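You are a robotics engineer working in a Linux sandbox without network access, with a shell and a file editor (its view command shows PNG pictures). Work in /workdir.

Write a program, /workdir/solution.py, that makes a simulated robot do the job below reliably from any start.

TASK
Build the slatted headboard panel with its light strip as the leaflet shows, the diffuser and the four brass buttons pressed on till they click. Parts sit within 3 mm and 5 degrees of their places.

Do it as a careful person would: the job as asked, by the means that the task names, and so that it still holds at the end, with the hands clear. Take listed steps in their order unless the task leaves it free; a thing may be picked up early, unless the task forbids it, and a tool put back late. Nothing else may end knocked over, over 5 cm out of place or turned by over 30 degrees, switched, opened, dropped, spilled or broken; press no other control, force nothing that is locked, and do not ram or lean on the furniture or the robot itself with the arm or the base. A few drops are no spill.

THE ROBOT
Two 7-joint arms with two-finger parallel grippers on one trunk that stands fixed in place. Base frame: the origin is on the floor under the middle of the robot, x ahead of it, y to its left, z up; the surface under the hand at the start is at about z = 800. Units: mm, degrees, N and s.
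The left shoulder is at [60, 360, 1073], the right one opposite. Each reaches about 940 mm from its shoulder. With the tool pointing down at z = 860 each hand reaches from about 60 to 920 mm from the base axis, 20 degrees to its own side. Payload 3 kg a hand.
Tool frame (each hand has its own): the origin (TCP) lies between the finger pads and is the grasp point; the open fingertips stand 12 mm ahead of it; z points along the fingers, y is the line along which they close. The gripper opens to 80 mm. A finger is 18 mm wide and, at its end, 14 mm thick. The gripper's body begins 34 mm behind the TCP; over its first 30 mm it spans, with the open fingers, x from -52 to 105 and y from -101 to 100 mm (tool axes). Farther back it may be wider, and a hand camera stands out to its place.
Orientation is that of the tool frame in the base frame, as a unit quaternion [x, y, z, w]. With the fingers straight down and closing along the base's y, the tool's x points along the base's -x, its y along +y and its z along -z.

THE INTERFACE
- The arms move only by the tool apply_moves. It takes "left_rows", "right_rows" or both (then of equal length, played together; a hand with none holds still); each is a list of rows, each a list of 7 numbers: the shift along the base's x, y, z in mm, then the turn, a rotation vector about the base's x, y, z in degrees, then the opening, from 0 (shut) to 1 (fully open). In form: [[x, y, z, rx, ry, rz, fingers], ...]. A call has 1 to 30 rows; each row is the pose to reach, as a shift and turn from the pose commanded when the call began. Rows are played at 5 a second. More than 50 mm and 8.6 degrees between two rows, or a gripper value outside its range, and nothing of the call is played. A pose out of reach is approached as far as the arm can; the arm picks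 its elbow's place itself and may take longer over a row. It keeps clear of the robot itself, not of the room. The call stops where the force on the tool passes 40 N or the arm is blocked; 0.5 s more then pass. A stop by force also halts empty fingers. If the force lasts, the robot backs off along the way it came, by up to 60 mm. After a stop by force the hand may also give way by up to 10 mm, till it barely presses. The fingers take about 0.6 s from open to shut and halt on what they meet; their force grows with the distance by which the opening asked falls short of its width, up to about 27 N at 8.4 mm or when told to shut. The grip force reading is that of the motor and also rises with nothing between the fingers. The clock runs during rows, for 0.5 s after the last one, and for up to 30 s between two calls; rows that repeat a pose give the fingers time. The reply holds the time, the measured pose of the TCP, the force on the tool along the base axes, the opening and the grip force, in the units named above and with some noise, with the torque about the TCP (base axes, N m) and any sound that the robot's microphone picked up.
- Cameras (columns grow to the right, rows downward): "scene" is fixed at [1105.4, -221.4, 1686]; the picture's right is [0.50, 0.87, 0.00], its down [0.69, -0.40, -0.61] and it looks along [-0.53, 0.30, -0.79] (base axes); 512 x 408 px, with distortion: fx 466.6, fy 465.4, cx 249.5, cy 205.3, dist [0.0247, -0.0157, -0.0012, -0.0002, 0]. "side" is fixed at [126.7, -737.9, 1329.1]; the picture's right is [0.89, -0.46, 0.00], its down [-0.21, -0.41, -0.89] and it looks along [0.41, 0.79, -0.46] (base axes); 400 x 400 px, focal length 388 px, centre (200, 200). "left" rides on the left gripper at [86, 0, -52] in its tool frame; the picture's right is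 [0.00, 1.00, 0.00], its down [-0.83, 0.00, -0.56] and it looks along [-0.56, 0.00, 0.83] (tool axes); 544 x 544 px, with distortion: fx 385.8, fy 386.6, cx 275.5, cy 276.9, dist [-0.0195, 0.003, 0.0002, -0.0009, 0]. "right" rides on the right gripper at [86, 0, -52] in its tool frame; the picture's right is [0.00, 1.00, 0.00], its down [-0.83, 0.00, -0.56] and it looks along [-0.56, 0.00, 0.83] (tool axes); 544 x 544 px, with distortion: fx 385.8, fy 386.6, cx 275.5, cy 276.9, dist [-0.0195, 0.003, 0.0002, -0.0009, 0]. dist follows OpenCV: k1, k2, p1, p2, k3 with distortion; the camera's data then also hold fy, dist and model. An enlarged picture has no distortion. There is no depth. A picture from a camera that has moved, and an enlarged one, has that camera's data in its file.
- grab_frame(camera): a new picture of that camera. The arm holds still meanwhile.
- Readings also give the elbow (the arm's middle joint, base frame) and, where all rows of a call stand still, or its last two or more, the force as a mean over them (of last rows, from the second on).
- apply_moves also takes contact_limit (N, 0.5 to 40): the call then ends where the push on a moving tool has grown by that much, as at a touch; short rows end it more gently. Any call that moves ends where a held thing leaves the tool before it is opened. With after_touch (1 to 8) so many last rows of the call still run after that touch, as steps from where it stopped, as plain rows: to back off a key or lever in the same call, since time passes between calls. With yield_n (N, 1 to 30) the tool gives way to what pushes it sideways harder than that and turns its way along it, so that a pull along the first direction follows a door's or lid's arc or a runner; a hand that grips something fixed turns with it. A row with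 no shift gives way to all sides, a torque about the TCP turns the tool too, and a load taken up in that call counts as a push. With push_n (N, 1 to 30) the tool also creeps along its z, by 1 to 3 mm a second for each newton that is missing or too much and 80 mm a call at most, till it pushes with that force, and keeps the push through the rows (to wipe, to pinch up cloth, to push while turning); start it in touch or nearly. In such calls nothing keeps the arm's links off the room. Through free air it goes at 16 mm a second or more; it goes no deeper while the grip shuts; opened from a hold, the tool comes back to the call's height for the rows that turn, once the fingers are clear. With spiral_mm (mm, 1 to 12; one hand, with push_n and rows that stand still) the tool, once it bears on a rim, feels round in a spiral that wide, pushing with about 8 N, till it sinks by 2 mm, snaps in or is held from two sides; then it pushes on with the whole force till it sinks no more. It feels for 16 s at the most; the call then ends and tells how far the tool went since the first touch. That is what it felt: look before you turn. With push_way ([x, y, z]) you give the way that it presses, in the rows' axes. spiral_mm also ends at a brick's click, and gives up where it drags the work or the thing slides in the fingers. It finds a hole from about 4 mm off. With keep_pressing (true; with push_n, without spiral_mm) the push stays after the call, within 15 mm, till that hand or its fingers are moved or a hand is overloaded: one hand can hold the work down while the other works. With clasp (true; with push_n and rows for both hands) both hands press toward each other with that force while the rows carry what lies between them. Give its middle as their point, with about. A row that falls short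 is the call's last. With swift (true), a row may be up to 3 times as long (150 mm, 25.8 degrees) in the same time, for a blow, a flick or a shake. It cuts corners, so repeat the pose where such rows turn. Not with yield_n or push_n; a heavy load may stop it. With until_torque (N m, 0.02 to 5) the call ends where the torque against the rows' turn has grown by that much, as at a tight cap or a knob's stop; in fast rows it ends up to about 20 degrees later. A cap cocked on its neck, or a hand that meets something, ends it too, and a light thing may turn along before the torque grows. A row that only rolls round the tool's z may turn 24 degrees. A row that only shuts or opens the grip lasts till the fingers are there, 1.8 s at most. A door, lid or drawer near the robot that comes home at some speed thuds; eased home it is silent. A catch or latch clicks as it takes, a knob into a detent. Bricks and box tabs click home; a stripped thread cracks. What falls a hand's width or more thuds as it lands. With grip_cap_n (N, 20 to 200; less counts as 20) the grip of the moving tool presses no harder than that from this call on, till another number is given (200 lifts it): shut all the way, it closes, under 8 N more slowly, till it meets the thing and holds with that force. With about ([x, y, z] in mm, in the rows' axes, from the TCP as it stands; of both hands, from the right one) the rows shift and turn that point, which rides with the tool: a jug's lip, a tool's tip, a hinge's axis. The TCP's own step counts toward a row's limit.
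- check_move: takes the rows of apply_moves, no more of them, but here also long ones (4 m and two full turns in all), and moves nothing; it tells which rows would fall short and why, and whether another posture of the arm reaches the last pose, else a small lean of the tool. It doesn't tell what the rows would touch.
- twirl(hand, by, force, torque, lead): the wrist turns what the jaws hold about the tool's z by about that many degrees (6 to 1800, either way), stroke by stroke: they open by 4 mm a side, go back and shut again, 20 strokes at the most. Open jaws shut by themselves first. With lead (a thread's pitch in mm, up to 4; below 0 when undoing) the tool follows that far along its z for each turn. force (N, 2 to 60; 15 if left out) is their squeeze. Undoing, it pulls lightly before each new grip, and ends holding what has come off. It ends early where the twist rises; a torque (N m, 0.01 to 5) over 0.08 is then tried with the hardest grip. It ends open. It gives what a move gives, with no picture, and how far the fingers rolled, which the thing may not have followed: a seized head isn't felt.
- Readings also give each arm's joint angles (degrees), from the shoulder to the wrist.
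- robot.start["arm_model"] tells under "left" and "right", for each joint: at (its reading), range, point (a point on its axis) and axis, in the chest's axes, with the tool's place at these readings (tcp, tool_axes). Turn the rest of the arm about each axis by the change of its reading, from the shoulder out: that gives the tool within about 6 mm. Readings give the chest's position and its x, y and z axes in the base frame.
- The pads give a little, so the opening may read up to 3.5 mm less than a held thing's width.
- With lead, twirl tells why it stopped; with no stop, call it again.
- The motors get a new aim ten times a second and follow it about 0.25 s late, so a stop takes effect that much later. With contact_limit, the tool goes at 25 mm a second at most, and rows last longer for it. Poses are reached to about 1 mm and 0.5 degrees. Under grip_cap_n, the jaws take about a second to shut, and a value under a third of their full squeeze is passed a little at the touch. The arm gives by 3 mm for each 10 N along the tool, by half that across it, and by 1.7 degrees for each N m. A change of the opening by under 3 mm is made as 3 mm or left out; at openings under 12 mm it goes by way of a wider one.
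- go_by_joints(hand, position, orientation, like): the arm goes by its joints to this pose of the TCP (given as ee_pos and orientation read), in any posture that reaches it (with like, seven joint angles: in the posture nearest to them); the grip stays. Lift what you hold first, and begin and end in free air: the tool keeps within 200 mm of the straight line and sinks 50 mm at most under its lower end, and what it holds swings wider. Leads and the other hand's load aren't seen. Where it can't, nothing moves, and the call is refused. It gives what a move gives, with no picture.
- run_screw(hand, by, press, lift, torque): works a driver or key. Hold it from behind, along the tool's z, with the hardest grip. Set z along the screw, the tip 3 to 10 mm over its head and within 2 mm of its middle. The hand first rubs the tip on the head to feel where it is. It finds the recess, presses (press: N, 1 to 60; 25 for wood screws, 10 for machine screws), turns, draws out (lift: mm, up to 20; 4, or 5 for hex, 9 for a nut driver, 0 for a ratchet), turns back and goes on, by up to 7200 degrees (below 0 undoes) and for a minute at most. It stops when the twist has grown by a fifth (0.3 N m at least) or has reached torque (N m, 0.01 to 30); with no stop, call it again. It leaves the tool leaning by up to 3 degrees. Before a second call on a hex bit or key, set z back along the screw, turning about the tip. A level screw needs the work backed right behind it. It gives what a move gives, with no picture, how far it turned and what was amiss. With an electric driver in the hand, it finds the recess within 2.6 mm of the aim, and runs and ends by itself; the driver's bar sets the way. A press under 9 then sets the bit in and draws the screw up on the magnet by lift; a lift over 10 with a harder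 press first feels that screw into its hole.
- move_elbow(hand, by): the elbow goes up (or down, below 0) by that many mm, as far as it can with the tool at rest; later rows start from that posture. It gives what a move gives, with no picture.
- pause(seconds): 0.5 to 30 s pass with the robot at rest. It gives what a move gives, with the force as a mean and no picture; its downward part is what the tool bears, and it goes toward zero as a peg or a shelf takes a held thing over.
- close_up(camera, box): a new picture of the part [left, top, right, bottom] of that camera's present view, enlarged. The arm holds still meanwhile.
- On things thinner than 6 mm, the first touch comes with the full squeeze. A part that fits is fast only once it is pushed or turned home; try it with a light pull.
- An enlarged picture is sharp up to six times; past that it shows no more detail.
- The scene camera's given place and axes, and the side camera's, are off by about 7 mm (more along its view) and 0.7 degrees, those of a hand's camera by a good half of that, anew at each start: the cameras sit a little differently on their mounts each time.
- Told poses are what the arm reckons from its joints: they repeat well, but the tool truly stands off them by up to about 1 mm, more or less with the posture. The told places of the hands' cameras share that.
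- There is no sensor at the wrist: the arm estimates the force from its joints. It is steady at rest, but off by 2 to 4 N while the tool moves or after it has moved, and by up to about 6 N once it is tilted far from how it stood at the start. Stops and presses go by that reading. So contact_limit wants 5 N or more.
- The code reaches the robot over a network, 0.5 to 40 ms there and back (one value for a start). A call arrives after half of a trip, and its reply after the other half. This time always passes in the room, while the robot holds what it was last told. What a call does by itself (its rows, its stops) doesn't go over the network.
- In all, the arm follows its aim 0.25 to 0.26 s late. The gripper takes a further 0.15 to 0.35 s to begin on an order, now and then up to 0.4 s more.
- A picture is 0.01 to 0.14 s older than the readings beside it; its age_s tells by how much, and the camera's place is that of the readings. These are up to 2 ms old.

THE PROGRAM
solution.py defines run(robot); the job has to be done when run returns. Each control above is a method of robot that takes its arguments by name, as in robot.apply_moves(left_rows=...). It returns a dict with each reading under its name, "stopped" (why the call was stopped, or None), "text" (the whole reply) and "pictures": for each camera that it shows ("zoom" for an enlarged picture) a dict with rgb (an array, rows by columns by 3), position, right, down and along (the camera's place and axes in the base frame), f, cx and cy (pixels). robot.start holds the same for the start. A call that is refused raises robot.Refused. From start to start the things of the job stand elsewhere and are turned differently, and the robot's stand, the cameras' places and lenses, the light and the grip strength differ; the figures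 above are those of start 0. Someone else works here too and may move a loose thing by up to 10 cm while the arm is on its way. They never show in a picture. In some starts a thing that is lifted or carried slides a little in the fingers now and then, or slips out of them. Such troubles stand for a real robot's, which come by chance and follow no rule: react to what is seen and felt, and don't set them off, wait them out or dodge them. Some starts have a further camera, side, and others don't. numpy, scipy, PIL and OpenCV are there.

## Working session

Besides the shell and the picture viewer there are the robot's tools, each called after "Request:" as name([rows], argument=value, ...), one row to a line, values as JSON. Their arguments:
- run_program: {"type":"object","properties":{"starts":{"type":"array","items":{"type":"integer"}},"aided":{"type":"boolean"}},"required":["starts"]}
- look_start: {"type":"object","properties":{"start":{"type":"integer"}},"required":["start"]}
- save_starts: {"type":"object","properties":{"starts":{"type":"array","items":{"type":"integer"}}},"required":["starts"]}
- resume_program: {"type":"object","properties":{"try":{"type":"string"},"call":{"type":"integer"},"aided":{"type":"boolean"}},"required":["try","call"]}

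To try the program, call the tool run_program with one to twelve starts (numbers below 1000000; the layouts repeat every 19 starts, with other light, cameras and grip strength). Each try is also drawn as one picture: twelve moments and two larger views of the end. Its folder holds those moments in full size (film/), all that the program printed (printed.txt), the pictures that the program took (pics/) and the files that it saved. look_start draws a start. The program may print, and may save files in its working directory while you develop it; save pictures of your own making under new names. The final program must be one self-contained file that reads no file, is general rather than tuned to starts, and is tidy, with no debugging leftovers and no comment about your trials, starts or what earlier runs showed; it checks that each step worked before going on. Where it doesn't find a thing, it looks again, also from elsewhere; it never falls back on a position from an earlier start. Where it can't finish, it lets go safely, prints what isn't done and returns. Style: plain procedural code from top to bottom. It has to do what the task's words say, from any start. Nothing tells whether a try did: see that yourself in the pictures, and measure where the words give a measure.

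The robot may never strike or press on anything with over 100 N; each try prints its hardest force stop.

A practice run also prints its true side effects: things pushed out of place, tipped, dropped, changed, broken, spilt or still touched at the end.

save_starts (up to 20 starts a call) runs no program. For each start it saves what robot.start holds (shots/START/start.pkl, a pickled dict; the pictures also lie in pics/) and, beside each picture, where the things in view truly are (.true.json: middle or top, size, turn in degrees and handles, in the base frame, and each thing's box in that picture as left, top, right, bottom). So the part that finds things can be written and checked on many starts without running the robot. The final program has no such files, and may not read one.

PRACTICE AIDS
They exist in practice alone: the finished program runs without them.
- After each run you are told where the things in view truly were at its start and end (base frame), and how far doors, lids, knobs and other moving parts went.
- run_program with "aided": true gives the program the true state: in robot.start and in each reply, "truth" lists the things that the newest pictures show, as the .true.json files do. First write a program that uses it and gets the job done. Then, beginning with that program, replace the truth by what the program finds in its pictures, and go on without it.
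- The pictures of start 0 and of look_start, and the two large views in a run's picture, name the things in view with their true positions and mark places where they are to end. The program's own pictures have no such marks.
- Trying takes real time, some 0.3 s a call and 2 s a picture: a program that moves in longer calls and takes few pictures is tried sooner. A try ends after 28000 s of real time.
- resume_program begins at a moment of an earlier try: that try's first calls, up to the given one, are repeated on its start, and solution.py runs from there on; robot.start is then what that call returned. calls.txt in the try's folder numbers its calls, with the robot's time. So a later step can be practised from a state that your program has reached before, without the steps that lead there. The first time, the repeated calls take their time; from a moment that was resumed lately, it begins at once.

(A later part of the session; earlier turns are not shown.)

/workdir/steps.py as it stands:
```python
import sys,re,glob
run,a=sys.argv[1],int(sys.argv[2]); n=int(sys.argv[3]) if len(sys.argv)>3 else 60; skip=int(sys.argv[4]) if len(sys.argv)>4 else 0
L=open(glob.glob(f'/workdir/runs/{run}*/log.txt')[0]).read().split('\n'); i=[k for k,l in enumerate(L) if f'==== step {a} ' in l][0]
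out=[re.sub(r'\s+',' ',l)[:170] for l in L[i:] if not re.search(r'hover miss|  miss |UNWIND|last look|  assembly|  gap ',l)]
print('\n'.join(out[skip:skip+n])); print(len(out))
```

Request:
run_program(starts=[145,146,150,153,156,157,158,159,160,161,162,163])

```text
start 145: the program ran to its end; ended at 902 s after 496 calls; force stops 0; side effects: none; picture: runs/033_start145/film.png
truly, at the start (base frame, mm): notched batten middle [452.0, -120.0, 822.0], turned 0.0 degrees; oak capping rail middle [452.0, -230.0, 831.0], turned 0.0 degrees; notched batten middle [452.0, -173.0, 822.0], turned 0.0 degrees; oak capping rail middle [452.0, -292.0, 831.0], turned 0.0 degrees; walnut slat middle [322.0, 355.0, 825.0], turned 0.0 degrees; oak slat middle [344.0, 487.0, 825.0], turned 85.0 degrees; oak slat middle [424.0, 355.0, 825.0], turned 0.0 degrees; oak slat middle [475.0, 355.0, 825.0], turned 0.0 degrees; walnut slat middle [526.0, 355.0, 825.0], turned 0.0 degrees; oak slat middle [577.0, 355.0, 825.0], turned 0.0 degrees; aluminium light channel middle [523.0, 533.0, 820.0], turned 127.0 degrees; light strip middle [322.0, 168.0, 817.0], turned 0.0 degrees; opal diffuser middle [322.0, -8.0, 816.0], turned 0.0 degrees; brass cover button middle [537.0, -382.0, 807.0], turned -42.0 degrees; brass cover button middle [388.0, -394.0, 807.0], turned 67.0 degrees; brass cover button middle [600.0, -350.0, 819.0], turned 46.0 degrees
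truly, at the end (base frame, mm): notched batten middle [526.0, 79.0, 834.0], turned 90.0 degrees; oak capping rail middle [568.0, 79.0, 843.0], turned 90.0 degrees; notched batten middle [436.0, 79.0, 834.0], turned 90.0 degrees; oak capping rail middle [393.0, 80.0, 843.0], turned -90.0 degrees; walnut slat middle [481.0, 152.0, 842.0], turned 90.0 degrees; oak slat middle [481.0, 187.0, 842.0], turned 90.0 degrees; oak slat middle [481.0, 44.0, 842.0], turned -90.0 degrees; oak slat middle [481.0, -29.0, 842.0], turned 90.0 degrees; walnut slat middle [481.0, 8.0, 842.0], turned -90.0 degrees; oak slat middle [481.0, 115.0, 842.0], turned 90.0 degrees; aluminium light channel middle [481.0, 79.0, 838.0], turned 90.0 degrees; light strip middle [482.0, 79.0, 847.0], turned 90.0 degrees; opal diffuser middle [481.0, 79.0, 852.0], turned 90.0 degrees; brass cover button middle [573.0, -30.0, 870.0], turned 124.0 degrees; brass cover button middle [573.0, 190.0, 870.0], turned -113.0 degrees; brass cover button middle [387.0, 190.0, 870.0], turned 151.0 degrees

start 146: the program ran to its end; ended at 1880 s after 671 calls; force stops 0; side effects: none; picture: runs/033_start146/film.png
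truly, at the start (base frame, mm): notched batten middle [502.0, -120.0, 822.0], turned 0.0 degrees; oak capping rail middle [502.0, -230.0, 831.0], turned 0.0 degrees; notched batten middle [502.0, -173.0, 822.0], turned 0.0 degrees; oak capping rail middle [502.0, -292.0, 831.0], turned 0.0 degrees; walnut slat middle [372.0, 355.0, 825.0], turned 0.0 degrees; oak slat middle [423.0, 355.0, 825.0], turned 0.0 degrees; oak slat middle [474.0, 355.0, 825.0], turned 0.0 degrees; oak slat middle [525.0, 355.0, 825.0], turned 0.0 degrees; walnut slat middle [576.0, 355.0, 825.0], turned 0.0 degrees; oak slat middle [705.0, 402.0, 814.0], turned 154.0 degrees; aluminium light channel middle [565.0, 540.0, 818.0], turned 111.0 degrees; light strip middle [372.0, 168.0, 817.0], turned 0.0 degrees; opal diffuser middle [372.0, -8.0, 816.0], turned 0.0 degrees; brass cover button middle [400.0, -345.0, 819.0], turned -90.0 degrees; brass cover button middle [399.0, -402.0, 807.0], turned -116.0 degrees; brass cover button middle [540.0, -402.0, 807.0], turned 134.0 degrees
truly, at the end (base frame, mm): notched batten middle [575.0, 79.0, 834.0], turned 90.0 degrees; oak capping rail middle [618.0, 79.0, 843.0], turned 90.0 degrees; notched batten middle [485.0, 79.0, 834.0], turned 90.0 degrees; oak capping rail middle [442.0, 79.0, 843.0], turned -90.0 degrees; walnut slat middle [530.0, 151.0, 842.0], turned 90.0 degrees; oak slat middle [530.0, 44.0, 842.0], turned -90.0 degrees; oak slat middle [530.0, -29.0, 842.0], turned -90.0 degrees; oak slat middle [530.0, 115.0, 842.0], turned 90.0 degrees; walnut slat middle [530.0, 7.0, 842.0], turned -90.0 degrees; oak slat middle [530.0, 187.0, 842.0], turned 90.0 degrees; aluminium light channel middle [530.0, 79.0, 838.0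], turned 90.0 degrees; light strip middle [530.0, 79.0, 847.0], turned 90.0 degrees; opal diffuser middle [530.0, 79.0, 852.0], turned 90.0 degrees; brass cover button middle [437.0, -30.0, 870.0], turned -135.0 degrees; brass cover button middle [623.0, 190.0, 870.0], turned -161.0 degrees; brass cover button middle [623.0, -30.0, 870.0], turned 37.0 degrees

start 150: the program ran to its end; ended at 1292 s after 627 calls; force stops 0; side effects: none; picture: runs/033_start150/film.png
truly, at the start (base frame, mm): notched batten middle [502.0, -220.0, 822.0], turned 0.0 degrees; oak capping rail middle [502.0, -330.0, 831.0], turned 0.0 degrees; notched batten middle [502.0, -273.0, 822.0], turned 0.0 degrees; oak capping rail middle [502.0, -392.0, 831.0], turned 0.0 degrees; walnut slat middle [372.0, 255.0, 825.0], turned 0.0 degrees; oak slat middle [423.0, 255.0, 825.0], turned 0.0 degrees; oak slat middle [474.0, 255.0, 825.0], turned 0.0 degrees; oak slat middle [525.0, 255.0, 825.0], turned 0.0 degrees; walnut slat middle [726.0, 259.0, 814.0], turned 45.0 degrees; oak slat middle [615.0, 275.0, 825.0], turned -7.0 degrees; aluminium light channel middle [474.0, 408.0, 821.0], turned -104.0 degrees; light strip middle [372.0, 68.0, 817.0], turned 0.0 degrees; opal diffuser middle [372.0, -108.0, 816.0], turned 0.0 degrees; brass cover button middle [601.0, -497.0, 807.0], turned 49.0 degrees; brass cover button middle [548.0, -493.0, 807.0], turned -114.0 degrees; brass cover button middle [389.0, -489.0, 807.0], turned 143.0 degrees
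truly, at the end (base frame, mm): notched batten middle [575.0, -21.0, 834.0], turned -90.0 degrees; oak capping rail middle [618.0, -21.0, 843.0], turned 90.0 degrees; notched batten middle [485.0, -21.0, 834.0], turned 90.0 degrees; oak capping rail middle [443.0, -22.0, 843.0], turned -90.0 degrees; walnut slat middle [531.0, -93.0, 842.0], turned -90.0 degrees; oak slat middle [530.0, 14.0, 842.0], turned 90.0 degrees; oak slat middle [530.0, -57.0, 842.0], turned 90.0 degrees; oak slat middle [530.0, -130.0, 842.0], turned -90.0 degrees; walnut slat middle [530.0, 50.0, 842.0], turned -90.0 degrees; oak slat middle [530.0, 87.0, 842.0], turned 90.0 degrees; aluminium light channel middle [530.0, -22.0, 838.0], turned -90.0 degrees; light strip middle [530.0, -22.0, 847.0], turned 90.0 degrees; opal diffuser middle [530.0, -22.0, 852.0], turned 90.0 degrees; brass cover button middle [623.0, -131.0, 870.0], turned 34.0 degrees; brass cover button middle [437.0, 89.0, 870.0], turned 81.0 degrees; brass cover button middle [437.0, -131.0, 870.0], turned 129.0 degrees

start 153: the program ran to its end; ended at 1013 s after 546 calls; force stops 0; side effects: none; picture: runs/033_start153/film.png
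truly, at the start (base frame, mm): notched batten middle [452.0, -220.0, 822.0], turned 0.0 degrees; oak capping rail middle [452.0, -330.0, 831.0], turned 0.0 degrees; notched batten middle [452.0, -273.0, 822.0], turned 0.0 degrees; oak capping rail middle [452.0, -392.0, 831.0], turned 0.0 degrees; walnut slat middle [312.0, 319.0, 825.0], turned -15.0 degrees; oak slat middle [580.0, 376.0, 825.0], turned -167.0 degrees; oak slat middle [424.0, 255.0, 825.0], turned 0.0 degrees; oak slat middle [475.0, 255.0, 825.0], turned 0.0 degrees; walnut slat middle [526.0, 255.0, 825.0], turned 0.0 degrees; oak slat middle [662.0, 228.0, 820.0], turned 79.0 degrees; aluminium light channel middle [457.0, 435.0, 820.0], turned -27.0 degrees; light strip middle [322.0, 68.0, 817.0], turned 0.0 degrees; opal diffuser middle [322.0, -108.0, 816.0], turned 0.0 degrees; brass cover button middle [604.0, -505.0, 809.0], turned -152.0 degrees; brass cover button middle [625.0, -268.0, 807.0], turned -131.0 degrees; brass cover button middle [468.0, -489.0, 809.0], turned -176.0 degrees
truly, at the end (base frame, mm): notched batten middle [525.0, -21.0, 834.0], turned 90.0 degrees; oak capping rail middle [568.0, -21.0, 843.0], turned 90.0 degrees; notched batten middle [435.0, -21.0, 834.0], turned 90.0 degrees; oak capping rail middle [393.0, -21.0, 843.0], turned -90.0 degrees; walnut slat middle [480.0, 51.0, 842.0], turned -90.0 degrees; oak slat middle [480.0, 87.0, 842.0], turned -90.0 degrees; oak slat middle [480.0, -57.0, 842.0], turned 90.0 degrees; oak slat middle [481.0, -129.0, 842.0], turned -90.0 degrees; walnut slat middle [481.0, -93.0, 842.0], turned -90.0 degrees; oak slat middle [480.0, 15.0, 842.0], turned 90.0 degrees; aluminium light channel middle [480.0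, -21.0, 838.0], turned -90.0 degrees; light strip middle [481.0, -21.0, 847.0], turned 90.0 degrees; opal diffuser middle [480.0, -21.0, 852.0], turned 90.0 degrees; brass cover button middle [573.0, 90.0, 870.0], turned -152.0 degrees; brass cover button middle [387.0, -131.0, 870.0], turned -56.0 degrees; brass cover button middle [387.0, 89.0, 870.0], turned 169.0 degrees

start 156: the program ran to its end; ended at 975 s after 513 calls; force stops 0; side effects: none; picture: runs/033_start156/film.png
truly, at the start (base frame, mm): notched batten middle [602.0, -70.0, 822.0], turned 0.0 degrees; oak capping rail middle [602.0, -180.0, 831.0], turned 0.0 degrees; notched batten middle [643.0, -121.0, 822.0], turned -178.0 degrees; oak capping rail middle [602.0, -242.0, 831.0], turned 0.0 degrees; walnut slat middle [472.0, 405.0, 825.0], turned 0.0 degrees; oak slat middle [523.0, 405.0, 825.0], turned 0.0 degrees; oak slat middle [574.0, 405.0, 825.0], turned 0.0 degrees; oak slat middle [625.0, 405.0, 825.0], turned 0.0 degrees; walnut slat middle [676.0, 405.0, 825.0], turned 0.0 degrees; oak slat middle [727.0, 405.0, 825.0], turned 0.0 degrees; aluminium light channel middle [522.0, 530.0, 821.0], turned -102.0 degrees; light strip middle [472.0, 218.0, 817.0], turned 0.0 degrees; opal diffuser middle [472.0, 42.0, 816.0], turned 0.0 degrees; brass cover button middle [780.0, -202.0, 807.0], turned -162.0 degrees; brass cover button middle [694.0, -314.0, 819.0], turned 136.0 degrees; brass cover button middle [622.0, -335.0, 807.0], turned 79.0 degrees
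truly, at the end (base frame, mm): notched batten middle [675.0, 131.0, 834.0], turned 90.0 degrees; oak capping rail middle [718.0, 131.0, 843.0], turned 90.0 degrees; notched batten middle [585.0, 131.0, 834.0], turned 90.0 degrees; oak capping rail middle [542.0, 131.0, 843.0], turned -90.0 degrees; walnut slat middle [631.0, 203.0, 842.0], turned 90.0 degrees; oak slat middle [631.0, 240.0, 842.0], turned -90.0 degrees; oak slat middle [630.0, 95.0, 842.0], turned -90.0 degrees; oak slat middle [630.0, 23.0, 842.0], turned -90.0 degrees; walnut slat middle [630.0, 59.0, 842.0], turned -90.0 degrees; oak slat middle [630.0, 167.0, 842.0], turned -90.0 degrees; aluminium light channel middle [630.0, 131.0, 838.0], turned -90.0 degrees; light strip middle [631.0, 131.0, 847.0], turned 90.0 degrees; opal diffuser middle [630.0, 131.0, 852.0], turned 90.0 degrees; brass cover button middle [537.0, 241.0, 870.0], turned 105.0 degrees; brass cover button middle [723.0, 21.0, 870.0], turned 61.0 degrees; brass cover button middle [723.0, 241.0, 870.0], turned -146.0 degrees

start 157: the program ran to its end; ended at 925 s after 501 calls; force stops 0; side effects: none; picture: runs/033_start157/film.png
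truly, at the start (base frame, mm): notched batten middle [502.0, -120.0, 822.0], turned 0.0 degrees; oak capping rail middle [502.0, -230.0, 831.0], turned 0.0 degrees; notched batten middle [502.0, -173.0, 822.0], turned 0.0 degrees; oak capping rail middle [502.0, -292.0, 831.0], turned 0.0 degrees; walnut slat middle [333.0, 449.0, 825.0], turned 170.0 degrees; oak slat middle [423.0, 355.0, 825.0], turned 0.0 degrees; oak slat middle [474.0, 355.0, 825.0], turned 0.0 degrees; oak slat middle [525.0, 355.0, 825.0], turned 0.0 degrees; walnut slat middle [576.0, 355.0, 825.0], turned 0.0 degrees; oak slat middle [627.0, 355.0, 825.0], turned 0.0 degrees; aluminium light channel middle [567.0, 506.0, 821.0], turned 99.0 degrees; light strip middle [372.0, 168.0, 817.0], turned 0.0 degrees; opal diffuser middle [372.0, -8.0, 816.0], turned 0.0 degrees; brass cover button middle [607.0, -391.0, 807.0], turned -104.0 degrees; brass cover button middle [671.0, -364.0, 807.0], turned -97.0 degrees; brass cover button middle [505.0, -394.0, 807.0], turned 127.0 degrees
truly, at the end (base frame, mm): notched batten middle [576.0, 79.0, 834.0], turned 90.0 degrees; oak capping rail middle [618.0, 80.0, 843.0], turned 90.0 degrees; notched batten middle [486.0, 79.0, 834.0], turned 90.0 degrees; oak capping rail middle [443.0, 79.0, 843.0], turned -90.0 degrees; walnut slat middle [531.0, 151.0, 842.0], turned 90.0 degrees; oak slat middle [531.0, 187.0, 842.0], turned -90.0 degrees; oak slat middle [530.0, 43.0, 842.0], turned 90.0 degrees; oak slat middle [531.0, -29.0, 842.0], turned -90.0 degrees; walnut slat middle [531.0, 7.0, 842.0], turned -90.0 degrees; oak slat middle [530.0, 115.0, 842.0], turned -90.0 degrees; aluminium light channel middle [531.0, 79.0, 838.0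], turned 90.0 degrees; light strip middle [532.0, 78.0, 847.0], turned 90.0 degrees; opal diffuser middle [531.0, 79.0, 852.0], turned 90.0 degrees; brass cover button middle [624.0, -30.0, 870.0], turned 61.0 degrees; brass cover button middle [623.0, 190.0, 870.0], turned 23.0 degrees; brass cover button middle [437.0, 189.0, 870.0], turned 127.0 degrees

start 158: the program ran to its end; ended at 1017 s after 549 calls; force stops 0; side effects: none; picture: runs/033_start158/film.png
truly, at the start (base frame, mm): notched batten middle [527.0, -18.0, 822.0], turned 178.0 degrees; oak capping rail middle [552.0, -130.0, 831.0], turned 0.0 degrees; notched batten middle [552.0, -73.0, 822.0], turned 0.0 degrees; oak capping rail middle [552.0, -192.0, 831.0], turned 0.0 degrees; walnut slat middle [422.0, 455.0, 825.0], turned 0.0 degrees; oak slat middle [473.0, 455.0, 825.0], turned 0.0 degrees; oak slat middle [524.0, 455.0, 825.0], turned 0.0 degrees; oak slat middle [575.0, 455.0, 825.0], turned 0.0 degrees; walnut slat middle [765.0, 485.0, 820.0], turned 46.0 degrees; oak slat middle [677.0, 455.0, 825.0], turned 0.0 degrees; aluminium light channel middle [520.0, 639.0, 819.0], turned -68.0 degrees; light strip middle [422.0, 268.0, 817.0], turned 0.0 degrees; opal diffuser middle [422.0, 92.0, 816.0], turned 0.0 degrees; brass cover button middle [502.0, -245.0, 819.0], turned -14.0 degrees; brass cover button middle [602.0, -286.0, 807.0], turned 149.0 degrees; brass cover button middle [616.0, -249.0, 819.0], turned -17.0 degrees
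truly, at the end (base frame, mm): notched batten middle [625.0, 179.0, 834.0], turned 90.0 degrees; oak capping rail middle [668.0, 179.0, 843.0], turned 90.0 degrees; notched batten middle [535.0, 179.0, 834.0], turned -90.0 degrees; oak capping rail middle [491.0, 180.0, 843.0], turned -90.0 degrees; walnut slat middle [581.0, 107.0, 842.0], turned 90.0 degrees; oak slat middle [580.0, 288.0, 842.0], turned -90.0 degrees; oak slat middle [580.0, 144.0, 842.0], turned -90.0 degrees; oak slat middle [580.0, 71.0, 842.0], turned -90.0 degrees; walnut slat middle [581.0, 251.0, 842.0], turned 90.0 degrees; oak slat middle [581.0, 215.0, 842.0], turned -90.0 degrees; aluminium light channel middle [581.0, 179.0, 838.0], turned -90.0 degrees; light strip middle [581.0, 179.0, 847.0], turned 90.0 degrees; opal diffuser middle [581.0, 179.0, 852.0], turned 90.0 degrees; brass cover button middle [487.0, 69.0, 870.0], turned -133.0 degrees; brass cover button middle [673.0, 70.0, 870.0], turned -46.0 degrees; brass cover button middle [487.0, 289.0, 870.0], turned 134.0 degrees

start 159: the program ran to its end; ended at 949 s after 531 calls; force stops 0; side effects: none; picture: runs/033_start159/film.png
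truly, at the start (base frame, mm): notched batten middle [552.0, -220.0, 822.0], turned 0.0 degrees; oak capping rail middle [552.0, -330.0, 831.0], turned 0.0 degrees; notched batten middle [513.0, -262.0, 822.0], turned -2.0 degrees; oak capping rail middle [552.0, -392.0, 831.0], turned 0.0 degrees; walnut slat middle [422.0, 255.0, 825.0], turned 0.0 degrees; oak slat middle [473.0, 255.0, 825.0], turned 0.0 degrees; oak slat middle [524.0, 255.0, 825.0], turned 0.0 degrees; oak slat middle [575.0, 255.0, 825.0], turned 0.0 degrees; walnut slat middle [626.0, 255.0, 825.0], turned 0.0 degrees; oak slat middle [737.0, 305.0, 810.0], turned -177.0 degrees; aluminium light channel middle [450.0, 402.0, 821.0], turned -120.0 degrees; light strip middle [422.0, 68.0, 817.0], turned 0.0 degrees; opal diffuser middle [422.0, -108.0, 816.0], turned 0.0 degrees; brass cover button middle [475.0, -465.0, 819.0], turned -71.0 degrees; brass cover button middle [738.0, -302.0, 807.0], turned -126.0 degrees; brass cover button middle [466.0, -505.0, 807.0], turned 135.0 degrees
truly, at the end (base frame, mm): notched batten middle [625.0, -20.0, 834.0], turned 90.0 degrees; oak capping rail middle [667.0, -20.0, 843.0], turned 90.0 degrees; notched batten middle [535.0, -20.0, 834.0], turned -90.0 degrees; oak capping rail middle [492.0, -21.0, 843.0], turned -90.0 degrees; walnut slat middle [580.0, 51.0, 842.0], turned 90.0 degrees; oak slat middle [580.0, 15.0, 842.0], turned 90.0 degrees; oak slat middle [580.0, -56.0, 842.0], turned 90.0 degrees; oak slat middle [580.0, -128.0, 842.0], turned 90.0 degrees; walnut slat middle [580.0, -93.0, 842.0], turned 90.0 degrees; oak slat middle [580.0, 88.0, 842.0], turned -90.0 degrees; aluminium light channel middle [580.0, -21.0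, 838.0], turned -90.0 degrees; light strip middle [580.0, -21.0, 847.0], turned 90.0 degrees; opal diffuser middle [580.0, -21.0, 852.0], turned 90.0 degrees; brass cover button middle [487.0, 90.0, 870.0], turned -101.0 degrees; brass cover button middle [487.0, -130.0, 870.0], turned -65.0 degrees; brass cover button middle [673.0, 90.0, 870.0], turned -30.0 degrees

start 160: the program crashed; ended at 358 s after 150 calls; force stops 0; side effects: none; picture: runs/033_start160/film.png
truly, at the start (base frame, mm): notched batten middle [602.0, -170.0, 822.0], turned 0.0 degrees; oak capping rail middle [602.0, -280.0, 831.0], turned 0.0 degrees; notched batten middle [602.0, -223.0, 822.0], turned 0.0 degrees; oak capping rail middle [602.0, -342.0, 831.0], turned 0.0 degrees; walnut slat middle [472.0, 305.0, 825.0], turned 0.0 degrees; oak slat middle [511.0, 511.0, 810.0], turned -83.0 degrees; oak slat middle [574.0, 305.0, 825.0], turned 0.0 degrees; oak slat middle [625.0, 305.0, 825.0], turned 0.0 degrees; walnut slat middle [676.0, 305.0, 825.0], turned 0.0 degrees; oak slat middle [808.0, 336.0, 814.0], turned 14.0 degrees; aluminium light channel middle [658.0, 486.0, 820.0], turned 162.0 degrees; light strip middle [472.0, 118.0, 817.0], turned 0.0 degrees; opal diffuser middle [472.0, -58.0, 816.0], turned 0.0 degrees; brass cover button middle [481.0, -441.0, 807.0], turned -136.0 degrees; brass cover button middle [528.0, -428.0, 809.0], turned -1.0 degrees; brass cover button middle [658.0, -440.0, 807.0], turned 124.0 degrees
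truly, at the end (base frame, mm): notched batten middle [675.0, 30.0, 834.0], turned -90.0 degrees; oak capping rail middle [602.0, -280.0, 831.0], turned 0.0 degrees; notched batten middle [585.0, 30.0, 834.0], turned 90.0 degrees; oak capping rail middle [602.0, -342.0, 831.0], turned 0.0 degrees; walnut slat middle [472.0, 305.0, 825.0], turned 0.0 degrees; oak slat middle [511.0, 511.0, 810.0], turned -83.0 degrees; oak slat middle [574.0, 305.0, 825.0], turned 0.0 degrees; oak slat middle [625.0, 305.0, 825.0], turned 0.0 degrees; walnut slat middle [676.0, 305.0, 825.0], turned 0.0 degrees; oak slat middle [808.0, 336.0, 814.0], turned 14.0 degrees; aluminium light channel middle [630.0, 30.0, 838.0], turned 90.0 degrees; light strip middle [472.0, 118.0, 817.0], turned 0.0 degrees; opal diffuser middle [472.0, -58.0, 816.0], turned 0.0 degrees; brass cover button middle [481.0, -441.0, 807.0], turned -136.0 degrees; brass cover button middle [528.0, -428.0, 809.0], turned -1.0 degrees; brass cover button middle [658.0, -440.0, 807.0], turned 124.0 degrees
Traceback (most recent call last):
  File "solution.py", line 2168, in run
    if not install(*left_to_do[0]):
           ~~~~~~~^^^^^^^^^^^^^^^^
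  File "solution.py", line 2107, in install
    part = locate(kind, seat)
  File "solution.py", line 1421, in locate
    part = inspect(known)
  File "solution.py", line 1387, in inspect
    found = [other for other in take_stock(views, place, size / 2 + 100) if other['kind'] == kind]
                                ~~~~~~~~~~^^^^^^^^^^^^^^^^^^^^^^^^^^^^^^
  File "solution.py", line 1326, in take_stock
    found = find_bars(views, kinds, middle, half, sure, hints)
  File "solution.py", line 801, in find_bars
    guesses.append(rated_bar(views, rough['kind'], pose, heights, others))
                   ~~~~~~~~~^^^^^^^^^^^^^^^^^^^^^^^^^^^^^^^^^^^^^^^^^^^^^
  File "solution.py", line 774, in rated_bar
    colour, surface = colour_match(views, kind, pose, others), apply(pose, skin(SHAPES[kind]['boxes'], 4))
                      ~~~~~~~~~~~~^^^^^^^^^^^^^^^^^^^^^^^^^^^
  File "solution.py", line 716, in colour_match
    match = likeness(shades_at(views, points, others), kind)
                     ~~~~~~~~~^^^^^^^^^^^^^^^^^^^^^^^
  File "solution.py", line 637, in shades_at
    return np.vstack([shade_of(view, colours) for view, colours in zip(views, colours_at(views, points, others))])
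           ~~~~~~~~~^^^^^^^^^^^^^^^^^^^^^^^^^^^^^^^^^^^^^^^^^^^^^^^^^^^^^^^^^^^^^^^^^^^^^^^^^^^^^^^^^^^^^^^^^^^^^^
ValueError: need at least one array to concatenate

start 161: the program ran to its end; ended at 988 s after 504 calls; force stops 0; side effects: none; picture: runs/033_start161/film.png
truly, at the start (base frame, mm): notched batten middle [602.0, -120.0, 822.0], turned 0.0 degrees; oak capping rail middle [602.0, -230.0, 831.0], turned 0.0 degrees; notched batten middle [602.0, -173.0, 822.0], turned 0.0 degrees; oak capping rail middle [602.0, -292.0, 831.0], turned 0.0 degrees; walnut slat middle [513.0, 541.0, 824.0], turned 170.0 degrees; oak slat middle [523.0, 355.0, 825.0], turned 0.0 degrees; oak slat middle [574.0, 355.0, 825.0], turned 0.0 degrees; oak slat middle [625.0, 355.0, 825.0], turned 0.0 degrees; walnut slat middle [676.0, 355.0, 825.0], turned 0.0 degrees; oak slat middle [727.0, 355.0, 825.0], turned 0.0 degrees; aluminium light channel middle [715.0, 500.0, 821.0], turned 79.0 degrees; light strip middle [472.0, 168.0, 817.0], turned 0.0 degrees; opal diffuser middle [472.0, -8.0, 816.0], turned 0.0 degrees; brass cover button middle [765.0, -382.0, 807.0], turned 19.0 degrees; brass cover button middle [598.0, -367.0, 819.0], turned -4.0 degrees; brass cover button middle [536.0, -397.0, 807.0], turned 156.0 degrees
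truly, at the end (base frame, mm): notched batten middle [675.0, 81.0, 834.0], turned -90.0 degrees; oak capping rail middle [717.0, 81.0, 843.0], turned 90.0 degrees; notched batten middle [585.0, 81.0, 834.0], turned 90.0 degrees; oak capping rail middle [541.0, 80.0, 843.0], turned -90.0 degrees; walnut slat middle [630.0, 153.0, 842.0], turned -90.0 degrees; oak slat middle [629.0, 189.0, 842.0], turned -90.0 degrees; oak slat middle [630.0, 45.0, 842.0], turned 90.0 degrees; oak slat middle [631.0, -27.0, 842.0], turned -90.0 degrees; walnut slat middle [630.0, 9.0, 842.0], turned 90.0 degrees; oak slat middle [630.0, 116.0, 842.0], turned 90.0 degrees; aluminium light channel middle [630.0, 81.0, 838.0], turned 90.0 degrees; light strip middle [631.0, 81.0, 847.0], turned 90.0 degrees; opal diffuser middle [630.0, 81.0, 852.0], turned 90.0 degrees; brass cover button middle [723.0, -29.0, 870.0], turned 169.0 degrees; brass cover button middle [537.0, -30.0, 870.0], turned 87.0 degrees; brass cover button middle [537.0, 190.0, 870.0], turned -39.0 degrees

start 162: the program ran to its end; ended at 958 s after 521 calls; force stops 0; side effects: none; picture: runs/033_start162/film.png
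truly, at the start (base frame, mm): notched batten middle [552.0, -170.0, 822.0], turned 0.0 degrees; oak capping rail middle [552.0, -280.0, 831.0], turned 0.0 degrees; notched batten middle [552.0, -223.0, 822.0], turned 0.0 degrees; oak capping rail middle [552.0, -342.0, 831.0], turned 0.0 degrees; walnut slat middle [422.0, 305.0, 825.0], turned 0.0 degrees; oak slat middle [611.0, 470.0, 825.0], turned 89.0 degrees; oak slat middle [524.0, 305.0, 825.0], turned 0.0 degrees; oak slat middle [575.0, 305.0, 825.0], turned 0.0 degrees; walnut slat middle [626.0, 305.0, 825.0], turned 0.0 degrees; oak slat middle [677.0, 305.0, 825.0], turned 0.0 degrees; aluminium light channel middle [590.0, 421.0, 821.0], turned -87.0 degrees; light strip middle [422.0, 118.0, 817.0], turned 0.0 degrees; opal diffuser middle [422.0, -58.0, 816.0], turned 0.0 degrees; brass cover button middle [688.0, -397.0, 819.0], turned -17.0 degrees; brass cover button middle [710.0, -439.0, 807.0], turned -88.0 degrees; brass cover button middle [475.0, -452.0, 807.0], turned -100.0 degrees
truly, at the end (base frame, mm): notched batten middle [535.0, 30.0, 834.0], turned -90.0 degrees; oak capping rail middle [667.0, 29.0, 843.0], turned 90.0 degrees; notched batten middle [625.0, 29.0, 834.0], turned 90.0 degrees; oak capping rail middle [492.0, 30.0, 843.0], turned -90.0 degrees; walnut slat middle [580.0, 102.0, 842.0], turned 90.0 degrees; oak slat middle [580.0, 138.0, 842.0], turned 90.0 degrees; oak slat middle [580.0, -6.0, 842.0], turned -90.0 degrees; oak slat middle [580.0, -79.0, 842.0], turned -90.0 degrees; walnut slat middle [580.0, -43.0, 842.0], turned -90.0 degrees; oak slat middle [580.0, 65.0, 842.0], turned 90.0 degrees; aluminium light channel middle [580.0, 29.0, 838.0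], turned -90.0 degrees; light strip middle [580.0, 29.0, 847.0], turned 90.0 degrees; opal diffuser middle [580.0, 29.0, 852.0], turned 90.0 degrees; brass cover button middle [486.0, 139.0, 870.0], turned 122.0 degrees; brass cover button middle [672.0, -81.0, 870.0], turned -4.0 degrees; brass cover button middle [672.0, 139.0, 870.0], turned 65.0 degrees

start 163: the program ran to its end; ended at 855 s after 404 calls; force stops 0; side effects: none; picture: runs/033_start163/film.png
truly, at the start (base frame, mm): notched batten middle [502.0, -70.0, 822.0], turned 0.0 degrees; oak capping rail middle [502.0, -180.0, 831.0], turned 0.0 degrees; notched batten middle [502.0, -123.0, 822.0], turned 0.0 degrees; oak capping rail middle [502.0, -242.0, 831.0], turned 0.0 degrees; walnut slat middle [372.0, 405.0, 825.0], turned 0.0 degrees; oak slat middle [423.0, 405.0, 825.0], turned 0.0 degrees; oak slat middle [474.0, 405.0, 825.0], turned 0.0 degrees; oak slat middle [525.0, 405.0, 825.0], turned 0.0 degrees; walnut slat middle [708.0, 452.0, 810.0], turned 23.0 degrees; oak slat middle [627.0, 405.0, 825.0], turned 0.0 degrees; aluminium light channel middle [502.0, 600.0, 809.0], turned -90.0 degrees; light strip middle [372.0, 218.0, 817.0], turned 0.0 degrees; opal diffuser middle [372.0, 42.0, 816.0], turned 0.0 degrees; brass cover button middle [474.0, -335.0, 807.0], turned 170.0 degrees; brass cover button middle [648.0, -297.0, 819.0], turned -53.0 degrees; brass cover button middle [688.0, -201.0, 807.0], turned 100.0 degrees
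truly, at the end (base frame, mm): notched batten middle [576.0, 130.0, 834.0], turned -90.0 degrees; oak capping rail middle [502.0, -180.0, 831.0], turned 0.0 degrees; notched batten middle [486.0, 130.0, 834.0], turned -90.0 degrees; oak capping rail middle [502.0, -242.0, 831.0], turned 0.0 degrees; walnut slat middle [531.0, 58.0, 842.0], turned 90.0 degrees; oak slat middle [532.0, 238.0, 842.0], turned 90.0 degrees; oak slat middle [531.0, 94.0, 842.0], turned 90.0 degrees; oak slat middle [531.0, 21.0, 842.0], turned -90.0 degrees; walnut slat middle [788.0, 446.0, 810.0], turned 22.0 degrees; oak slat middle [532.0, 166.0, 842.0], turned 90.0 degrees; aluminium light channel middle [531.0, 129.0, 838.0], turned -90.0 degrees; light strip middle [531.0, 129.0, 847.0], turned 90.0 degrees; opal diffuser middle [531.0, 129.0, 852.0], turned 90.0 degrees; brass cover button middle [474.0, -335.0, 807.0], turned 170.0 degrees; brass cover button middle [648.0, -297.0, 819.0], turned -53.0 degrees; brass cover button middle [688.0, -201.0, 807.0], turned 100.0 degrees
Not done: walnut slat, rail, rail, button, button, button, button
```

```bash
cd /workdir; tail -8 runs/033_start160/log.txt | cut -c1-260; tail -4 runs/033_start160/joints.txt;  echo; python steps.py 033_start163 10 50; echo; grep -c "WAY OUT" runs/033*/log.txt; grep "POOR" runs/033*/log.txt | cut -c1-120 | head -30
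```

```text
[136]   assembly [-0.02  0.85  0.79] -0.03 0.83
[139]   hover miss [-0.03  0.23]
[140]   lowered [ 0.81 -0.28  0.45] [0.5, 0.8, 4.8] False
[146]   assembly [-0.07  0.56  0.66] 0.06 0.83
[146]   seated channel [0.22 0.44 0.09] [ 1.63 -0.12 -0.29] 0.89 1.16
[146] ==== step 3 strip cpu 156
[150] inspect strip [142.6 146.  -17.6] yaw 90.9 tilt 69.6 clarity 0.78
[150] MAKE ROOM strip None None None
143 left 26 24 5 101 -3 55 42 -10 -2 142
145 left 15 25 17 101 -9 55 -35 -3 9 141
147 left 8 40 8 79 -7 64 -31 130 155 119
149 left 16 40 -2 79 3 63 34 127 145 120

[325] ==== step 10 walnut slat cpu 173
[329] inspect walnut slat [178.8 322.3 -13.5] yaw 107.3 tilt 90.9 clarity 0.79
[329] POOR ROUTE left 18.39 [139. 286. 147.] [195. 271. 41.]
[332] pick walnut slat left cost 6.0 leeway 16 hold [54. -0. 9.6] pitch 90.0 fix [-0.25 0.02 0.28] 0.35 support 0.11 74
[332] POOR ROUTE left 19.38 [195. 271. 41.] [ 84. 370. 161.]
[336] inspect walnut slat [258.8 317. -13.7] yaw 106.5 tilt 91.4 clarity 0.83
[340] inspect walnut slat [258.5 316.9 -13.8] yaw 106.5 tilt 90.8 clarity 0.72
[340] MAKE ROOM walnut slat None None None
[344] inspect walnut slat [258.5 316.7 -13.9] yaw 106.5 tilt 91.1 clarity 0.72
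[344] MAKE ROOM walnut slat None None None
[348] inspect walnut slat [258.3 316.6 -14. ] yaw 106.4 tilt 90.7 clarity 0.73
[348] MAKE ROOM walnut slat None None None
[352] inspect walnut slat [258.2 316.8 -13.5] yaw 106.4 tilt 90.5 clarity 0.74
[352] MAKE ROOM walnut slat None None None
[356] inspect walnut slat [258.6 316.8 -13.9] yaw 106.5 tilt 90.8 clarity 0.73
[356] MAKE ROOM walnut slat None None None
[360] inspect walnut slat [258.5 316.8 -13.9] yaw 106.5 tilt 90.7 clarity 0.74
[360] MAKE ROOM walnut slat None None None
[364] inspect walnut slat [258.5 316.7 -13.7] yaw 106.5 tilt 90.8 clarity 0.75
[364] MAKE ROOM walnut slat None None None
[368] inspect walnut slat [258.6 316.8 -13.6] yaw 106.5 tilt 91.0 clarity 0.75
[368] MAKE ROOM walnut slat None None None
[372] inspect walnut slat [258.6 316.7 -13.6] yaw 106.5 tilt 90.9 clarity 0.74
[372] MAKE ROOM walnut slat None None None
[376] inspect walnut slat [258.5 316.9 -13.6] yaw 106.5 tilt 90.9 clarity 0.76
[376] MAKE ROOM walnut slat None None None
[380] inspect walnut slat [258.5 316.7 -14.1] yaw 106.5 tilt 90.9 clarity 0.75
[380] MAKE ROOM walnut slat None None None
[384] inspect walnut slat [258.5 316.5 -14.2] yaw 106.4 tilt 90.8 clarity 0.76
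[384] MAKE ROOM walnut slat None None None
[388] inspect walnut slat [258.6 316.5 -13.4] yaw 106.4 tilt 91.1 clarity 0.72
[388] MAKE ROOM walnut slat None None None
[393] inspect walnut slat [258.4 316.7 -13.8] yaw 106.4 tilt 90.9 clarity 0.72
[393] MAKE ROOM walnut slat None None None
[397] inspect walnut slat [258.6 316.8 -13.7] yaw 106.5 tilt 91.1 clarity 0.73
[397] MAKE ROOM walnut slat None None None
[404] ==== step 10 walnut slat cpu 301

38

runs/033_start145/log.txt:1
runs/033_start146/log.txt:1
runs/033_start150/log.txt:2
runs/033_start153/log.txt:1
runs/033_start156/log.txt:0
runs/033_start157/log.txt:1
runs/033_start158/log.txt:0
runs/033_start159/log.txt:0
runs/033_start160/log.txt:0
runs/033_start161/log.txt:0
runs/033_start162/log.txt:0
runs/033_start163/log.txt:0
runs/033_start145/log.txt:[389] POOR ROUTE right 12.92 [-151. -472.   38.] [-151. -472.  130.]
runs/033_start145/log.txt:[390] POOR ROUTE right 12.71 [-151. -472.  130.] [-151. -622.  130.]
runs/033_start145/log.txt:[392] POOR ROUTE right 12.4 [-151. -472.  130.] [-106. -230.   40.]
runs/033_start163/log.txt:[329] POOR ROUTE left 18.39 [139. 286. 147.] [195. 271.  41.]
runs/033_start163/log.txt:[332] POOR ROUTE left 19.38 [195. 271.  41.] [ 84. 370. 161.]
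```

```bash
cd /workdir; grep "WAY OUT" runs/033*/log.txt | cut -c10-150 | head -70; python steps.py 033_start146 2 14;  grep -n "scan" runs/033_start146/log.txt | head -4 | cut -c1-330; grep "==== step" runs/033_start146/log.txt | cut -c1-50
```

```text
start145/log.txt:[362] WAY OUT [  11. -523.  130.] [-214, 10] [-8.  8.  0.]
start146/log.txt:[517] WAY OUT [  12. -523.  130.] [-214, 12] [-8.  8.  0.]
start150/log.txt:[319] WAY OUT [226. 250.  51.] [-148, 2, 3] [-20.   8.   0.]
start150/log.txt:[372] WAY OUT [  11. -520.  130.] [3, 10] [-8.  8.  0.]
start153/log.txt:[441] WAY OUT [  20. -649.  163.] [-249, -203, -191, -179, -167, -155, -143, -131, -119, -107, -95, -83, -71, -59, -47, -35,
start157/log.txt:[474] WAY OUT [ 145. -467.   39.] [3, 24] [-8.  8.  0.]
[96] ==== step 2 channel cpu 140
[100] inspect channel [ 215.3 -427.8 -14.6] yaw 179.2 tilt 0.6 clarity 0.46
[104] GONE channel [ 215.34 -427.78 -14.65]
[108] scan 14 
[112] scan 14 
[116] scan 15 cha(209,-435,-13|0.49)
[120] GONE channel [ 209.22 -435.05 -13.24]
[124] scan 14 
[128] scan 14 
[132] scan 15 cha(210,-432,-13|0.48)
[137] scan 15 dif(-158,-87,-7|0.70) oak(-56,275,1|0.93) oak(-108,274,1|0.93) oak(-5,274,1|0.86) wal(45,275,1|0.87) oak(174,321,-10|0.83) wal(-159,274,1|0.82)
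[142] GONE channel [ 210.31 -432.4 -13.31]
[146] scan 14 
[150] scan 14 dif(-158,-87,-7|0.90)
144
4:[23] scan 7 oak(-56,274,1|0.92) oak(-108,274,1|0.91) oak(174,322,-10|0.85) wal(45,275,1|0.86) oak(-5,275,1|0.83) wal(-159,275,1|0.85) str(115,78,33|0.49)
7:[42] scan 16 rai(-27,-371,8|0.94) dif(-158,-87,-7|0.91) rai(-27,-309,7|0.91) bat(-28,-199,0|0.90) bat(-27,-252,0|0.88) but(117,-432,-4|0.80) but(10,-481,-18|0.83) but(-130,-481,-16|0.81) but(-129,-424,-4|0.86)
8:[46] scan 17 str(-158,88,-5|0.95) cha(167,172,0|0.47)
36:[108] scan 14 
[46] ==== step 0 batten cpu 102
[72] ==== step 1 batten cpu 117
[96] ==== step 2 channel cpu 140
[275] ==== step 3 strip cpu 834
[300] ==== step 4 diffuser cpu 845
[325] ==== step 5 oak slat cpu 848
[356] ==== step 6 oak slat cpu 860
[382] ==== step 7 oak slat cpu 870
[406] ==== step 8 oak slat cpu 873
[430] ==== step 9 walnut slat cpu 880
[455] ==== step 10 walnut slat cpu 886
[480] ==== step 11 rail cpu 891
[504] ==== step 12 rail cpu 909
[531] ==== step 13 button cpu 930
[561] ==== step 14 button cpu 934
[586] ==== step 15 button cpu 938
[638] ==== step 16 button cpu 951
[671] ==== step 17 end cpu 956
```

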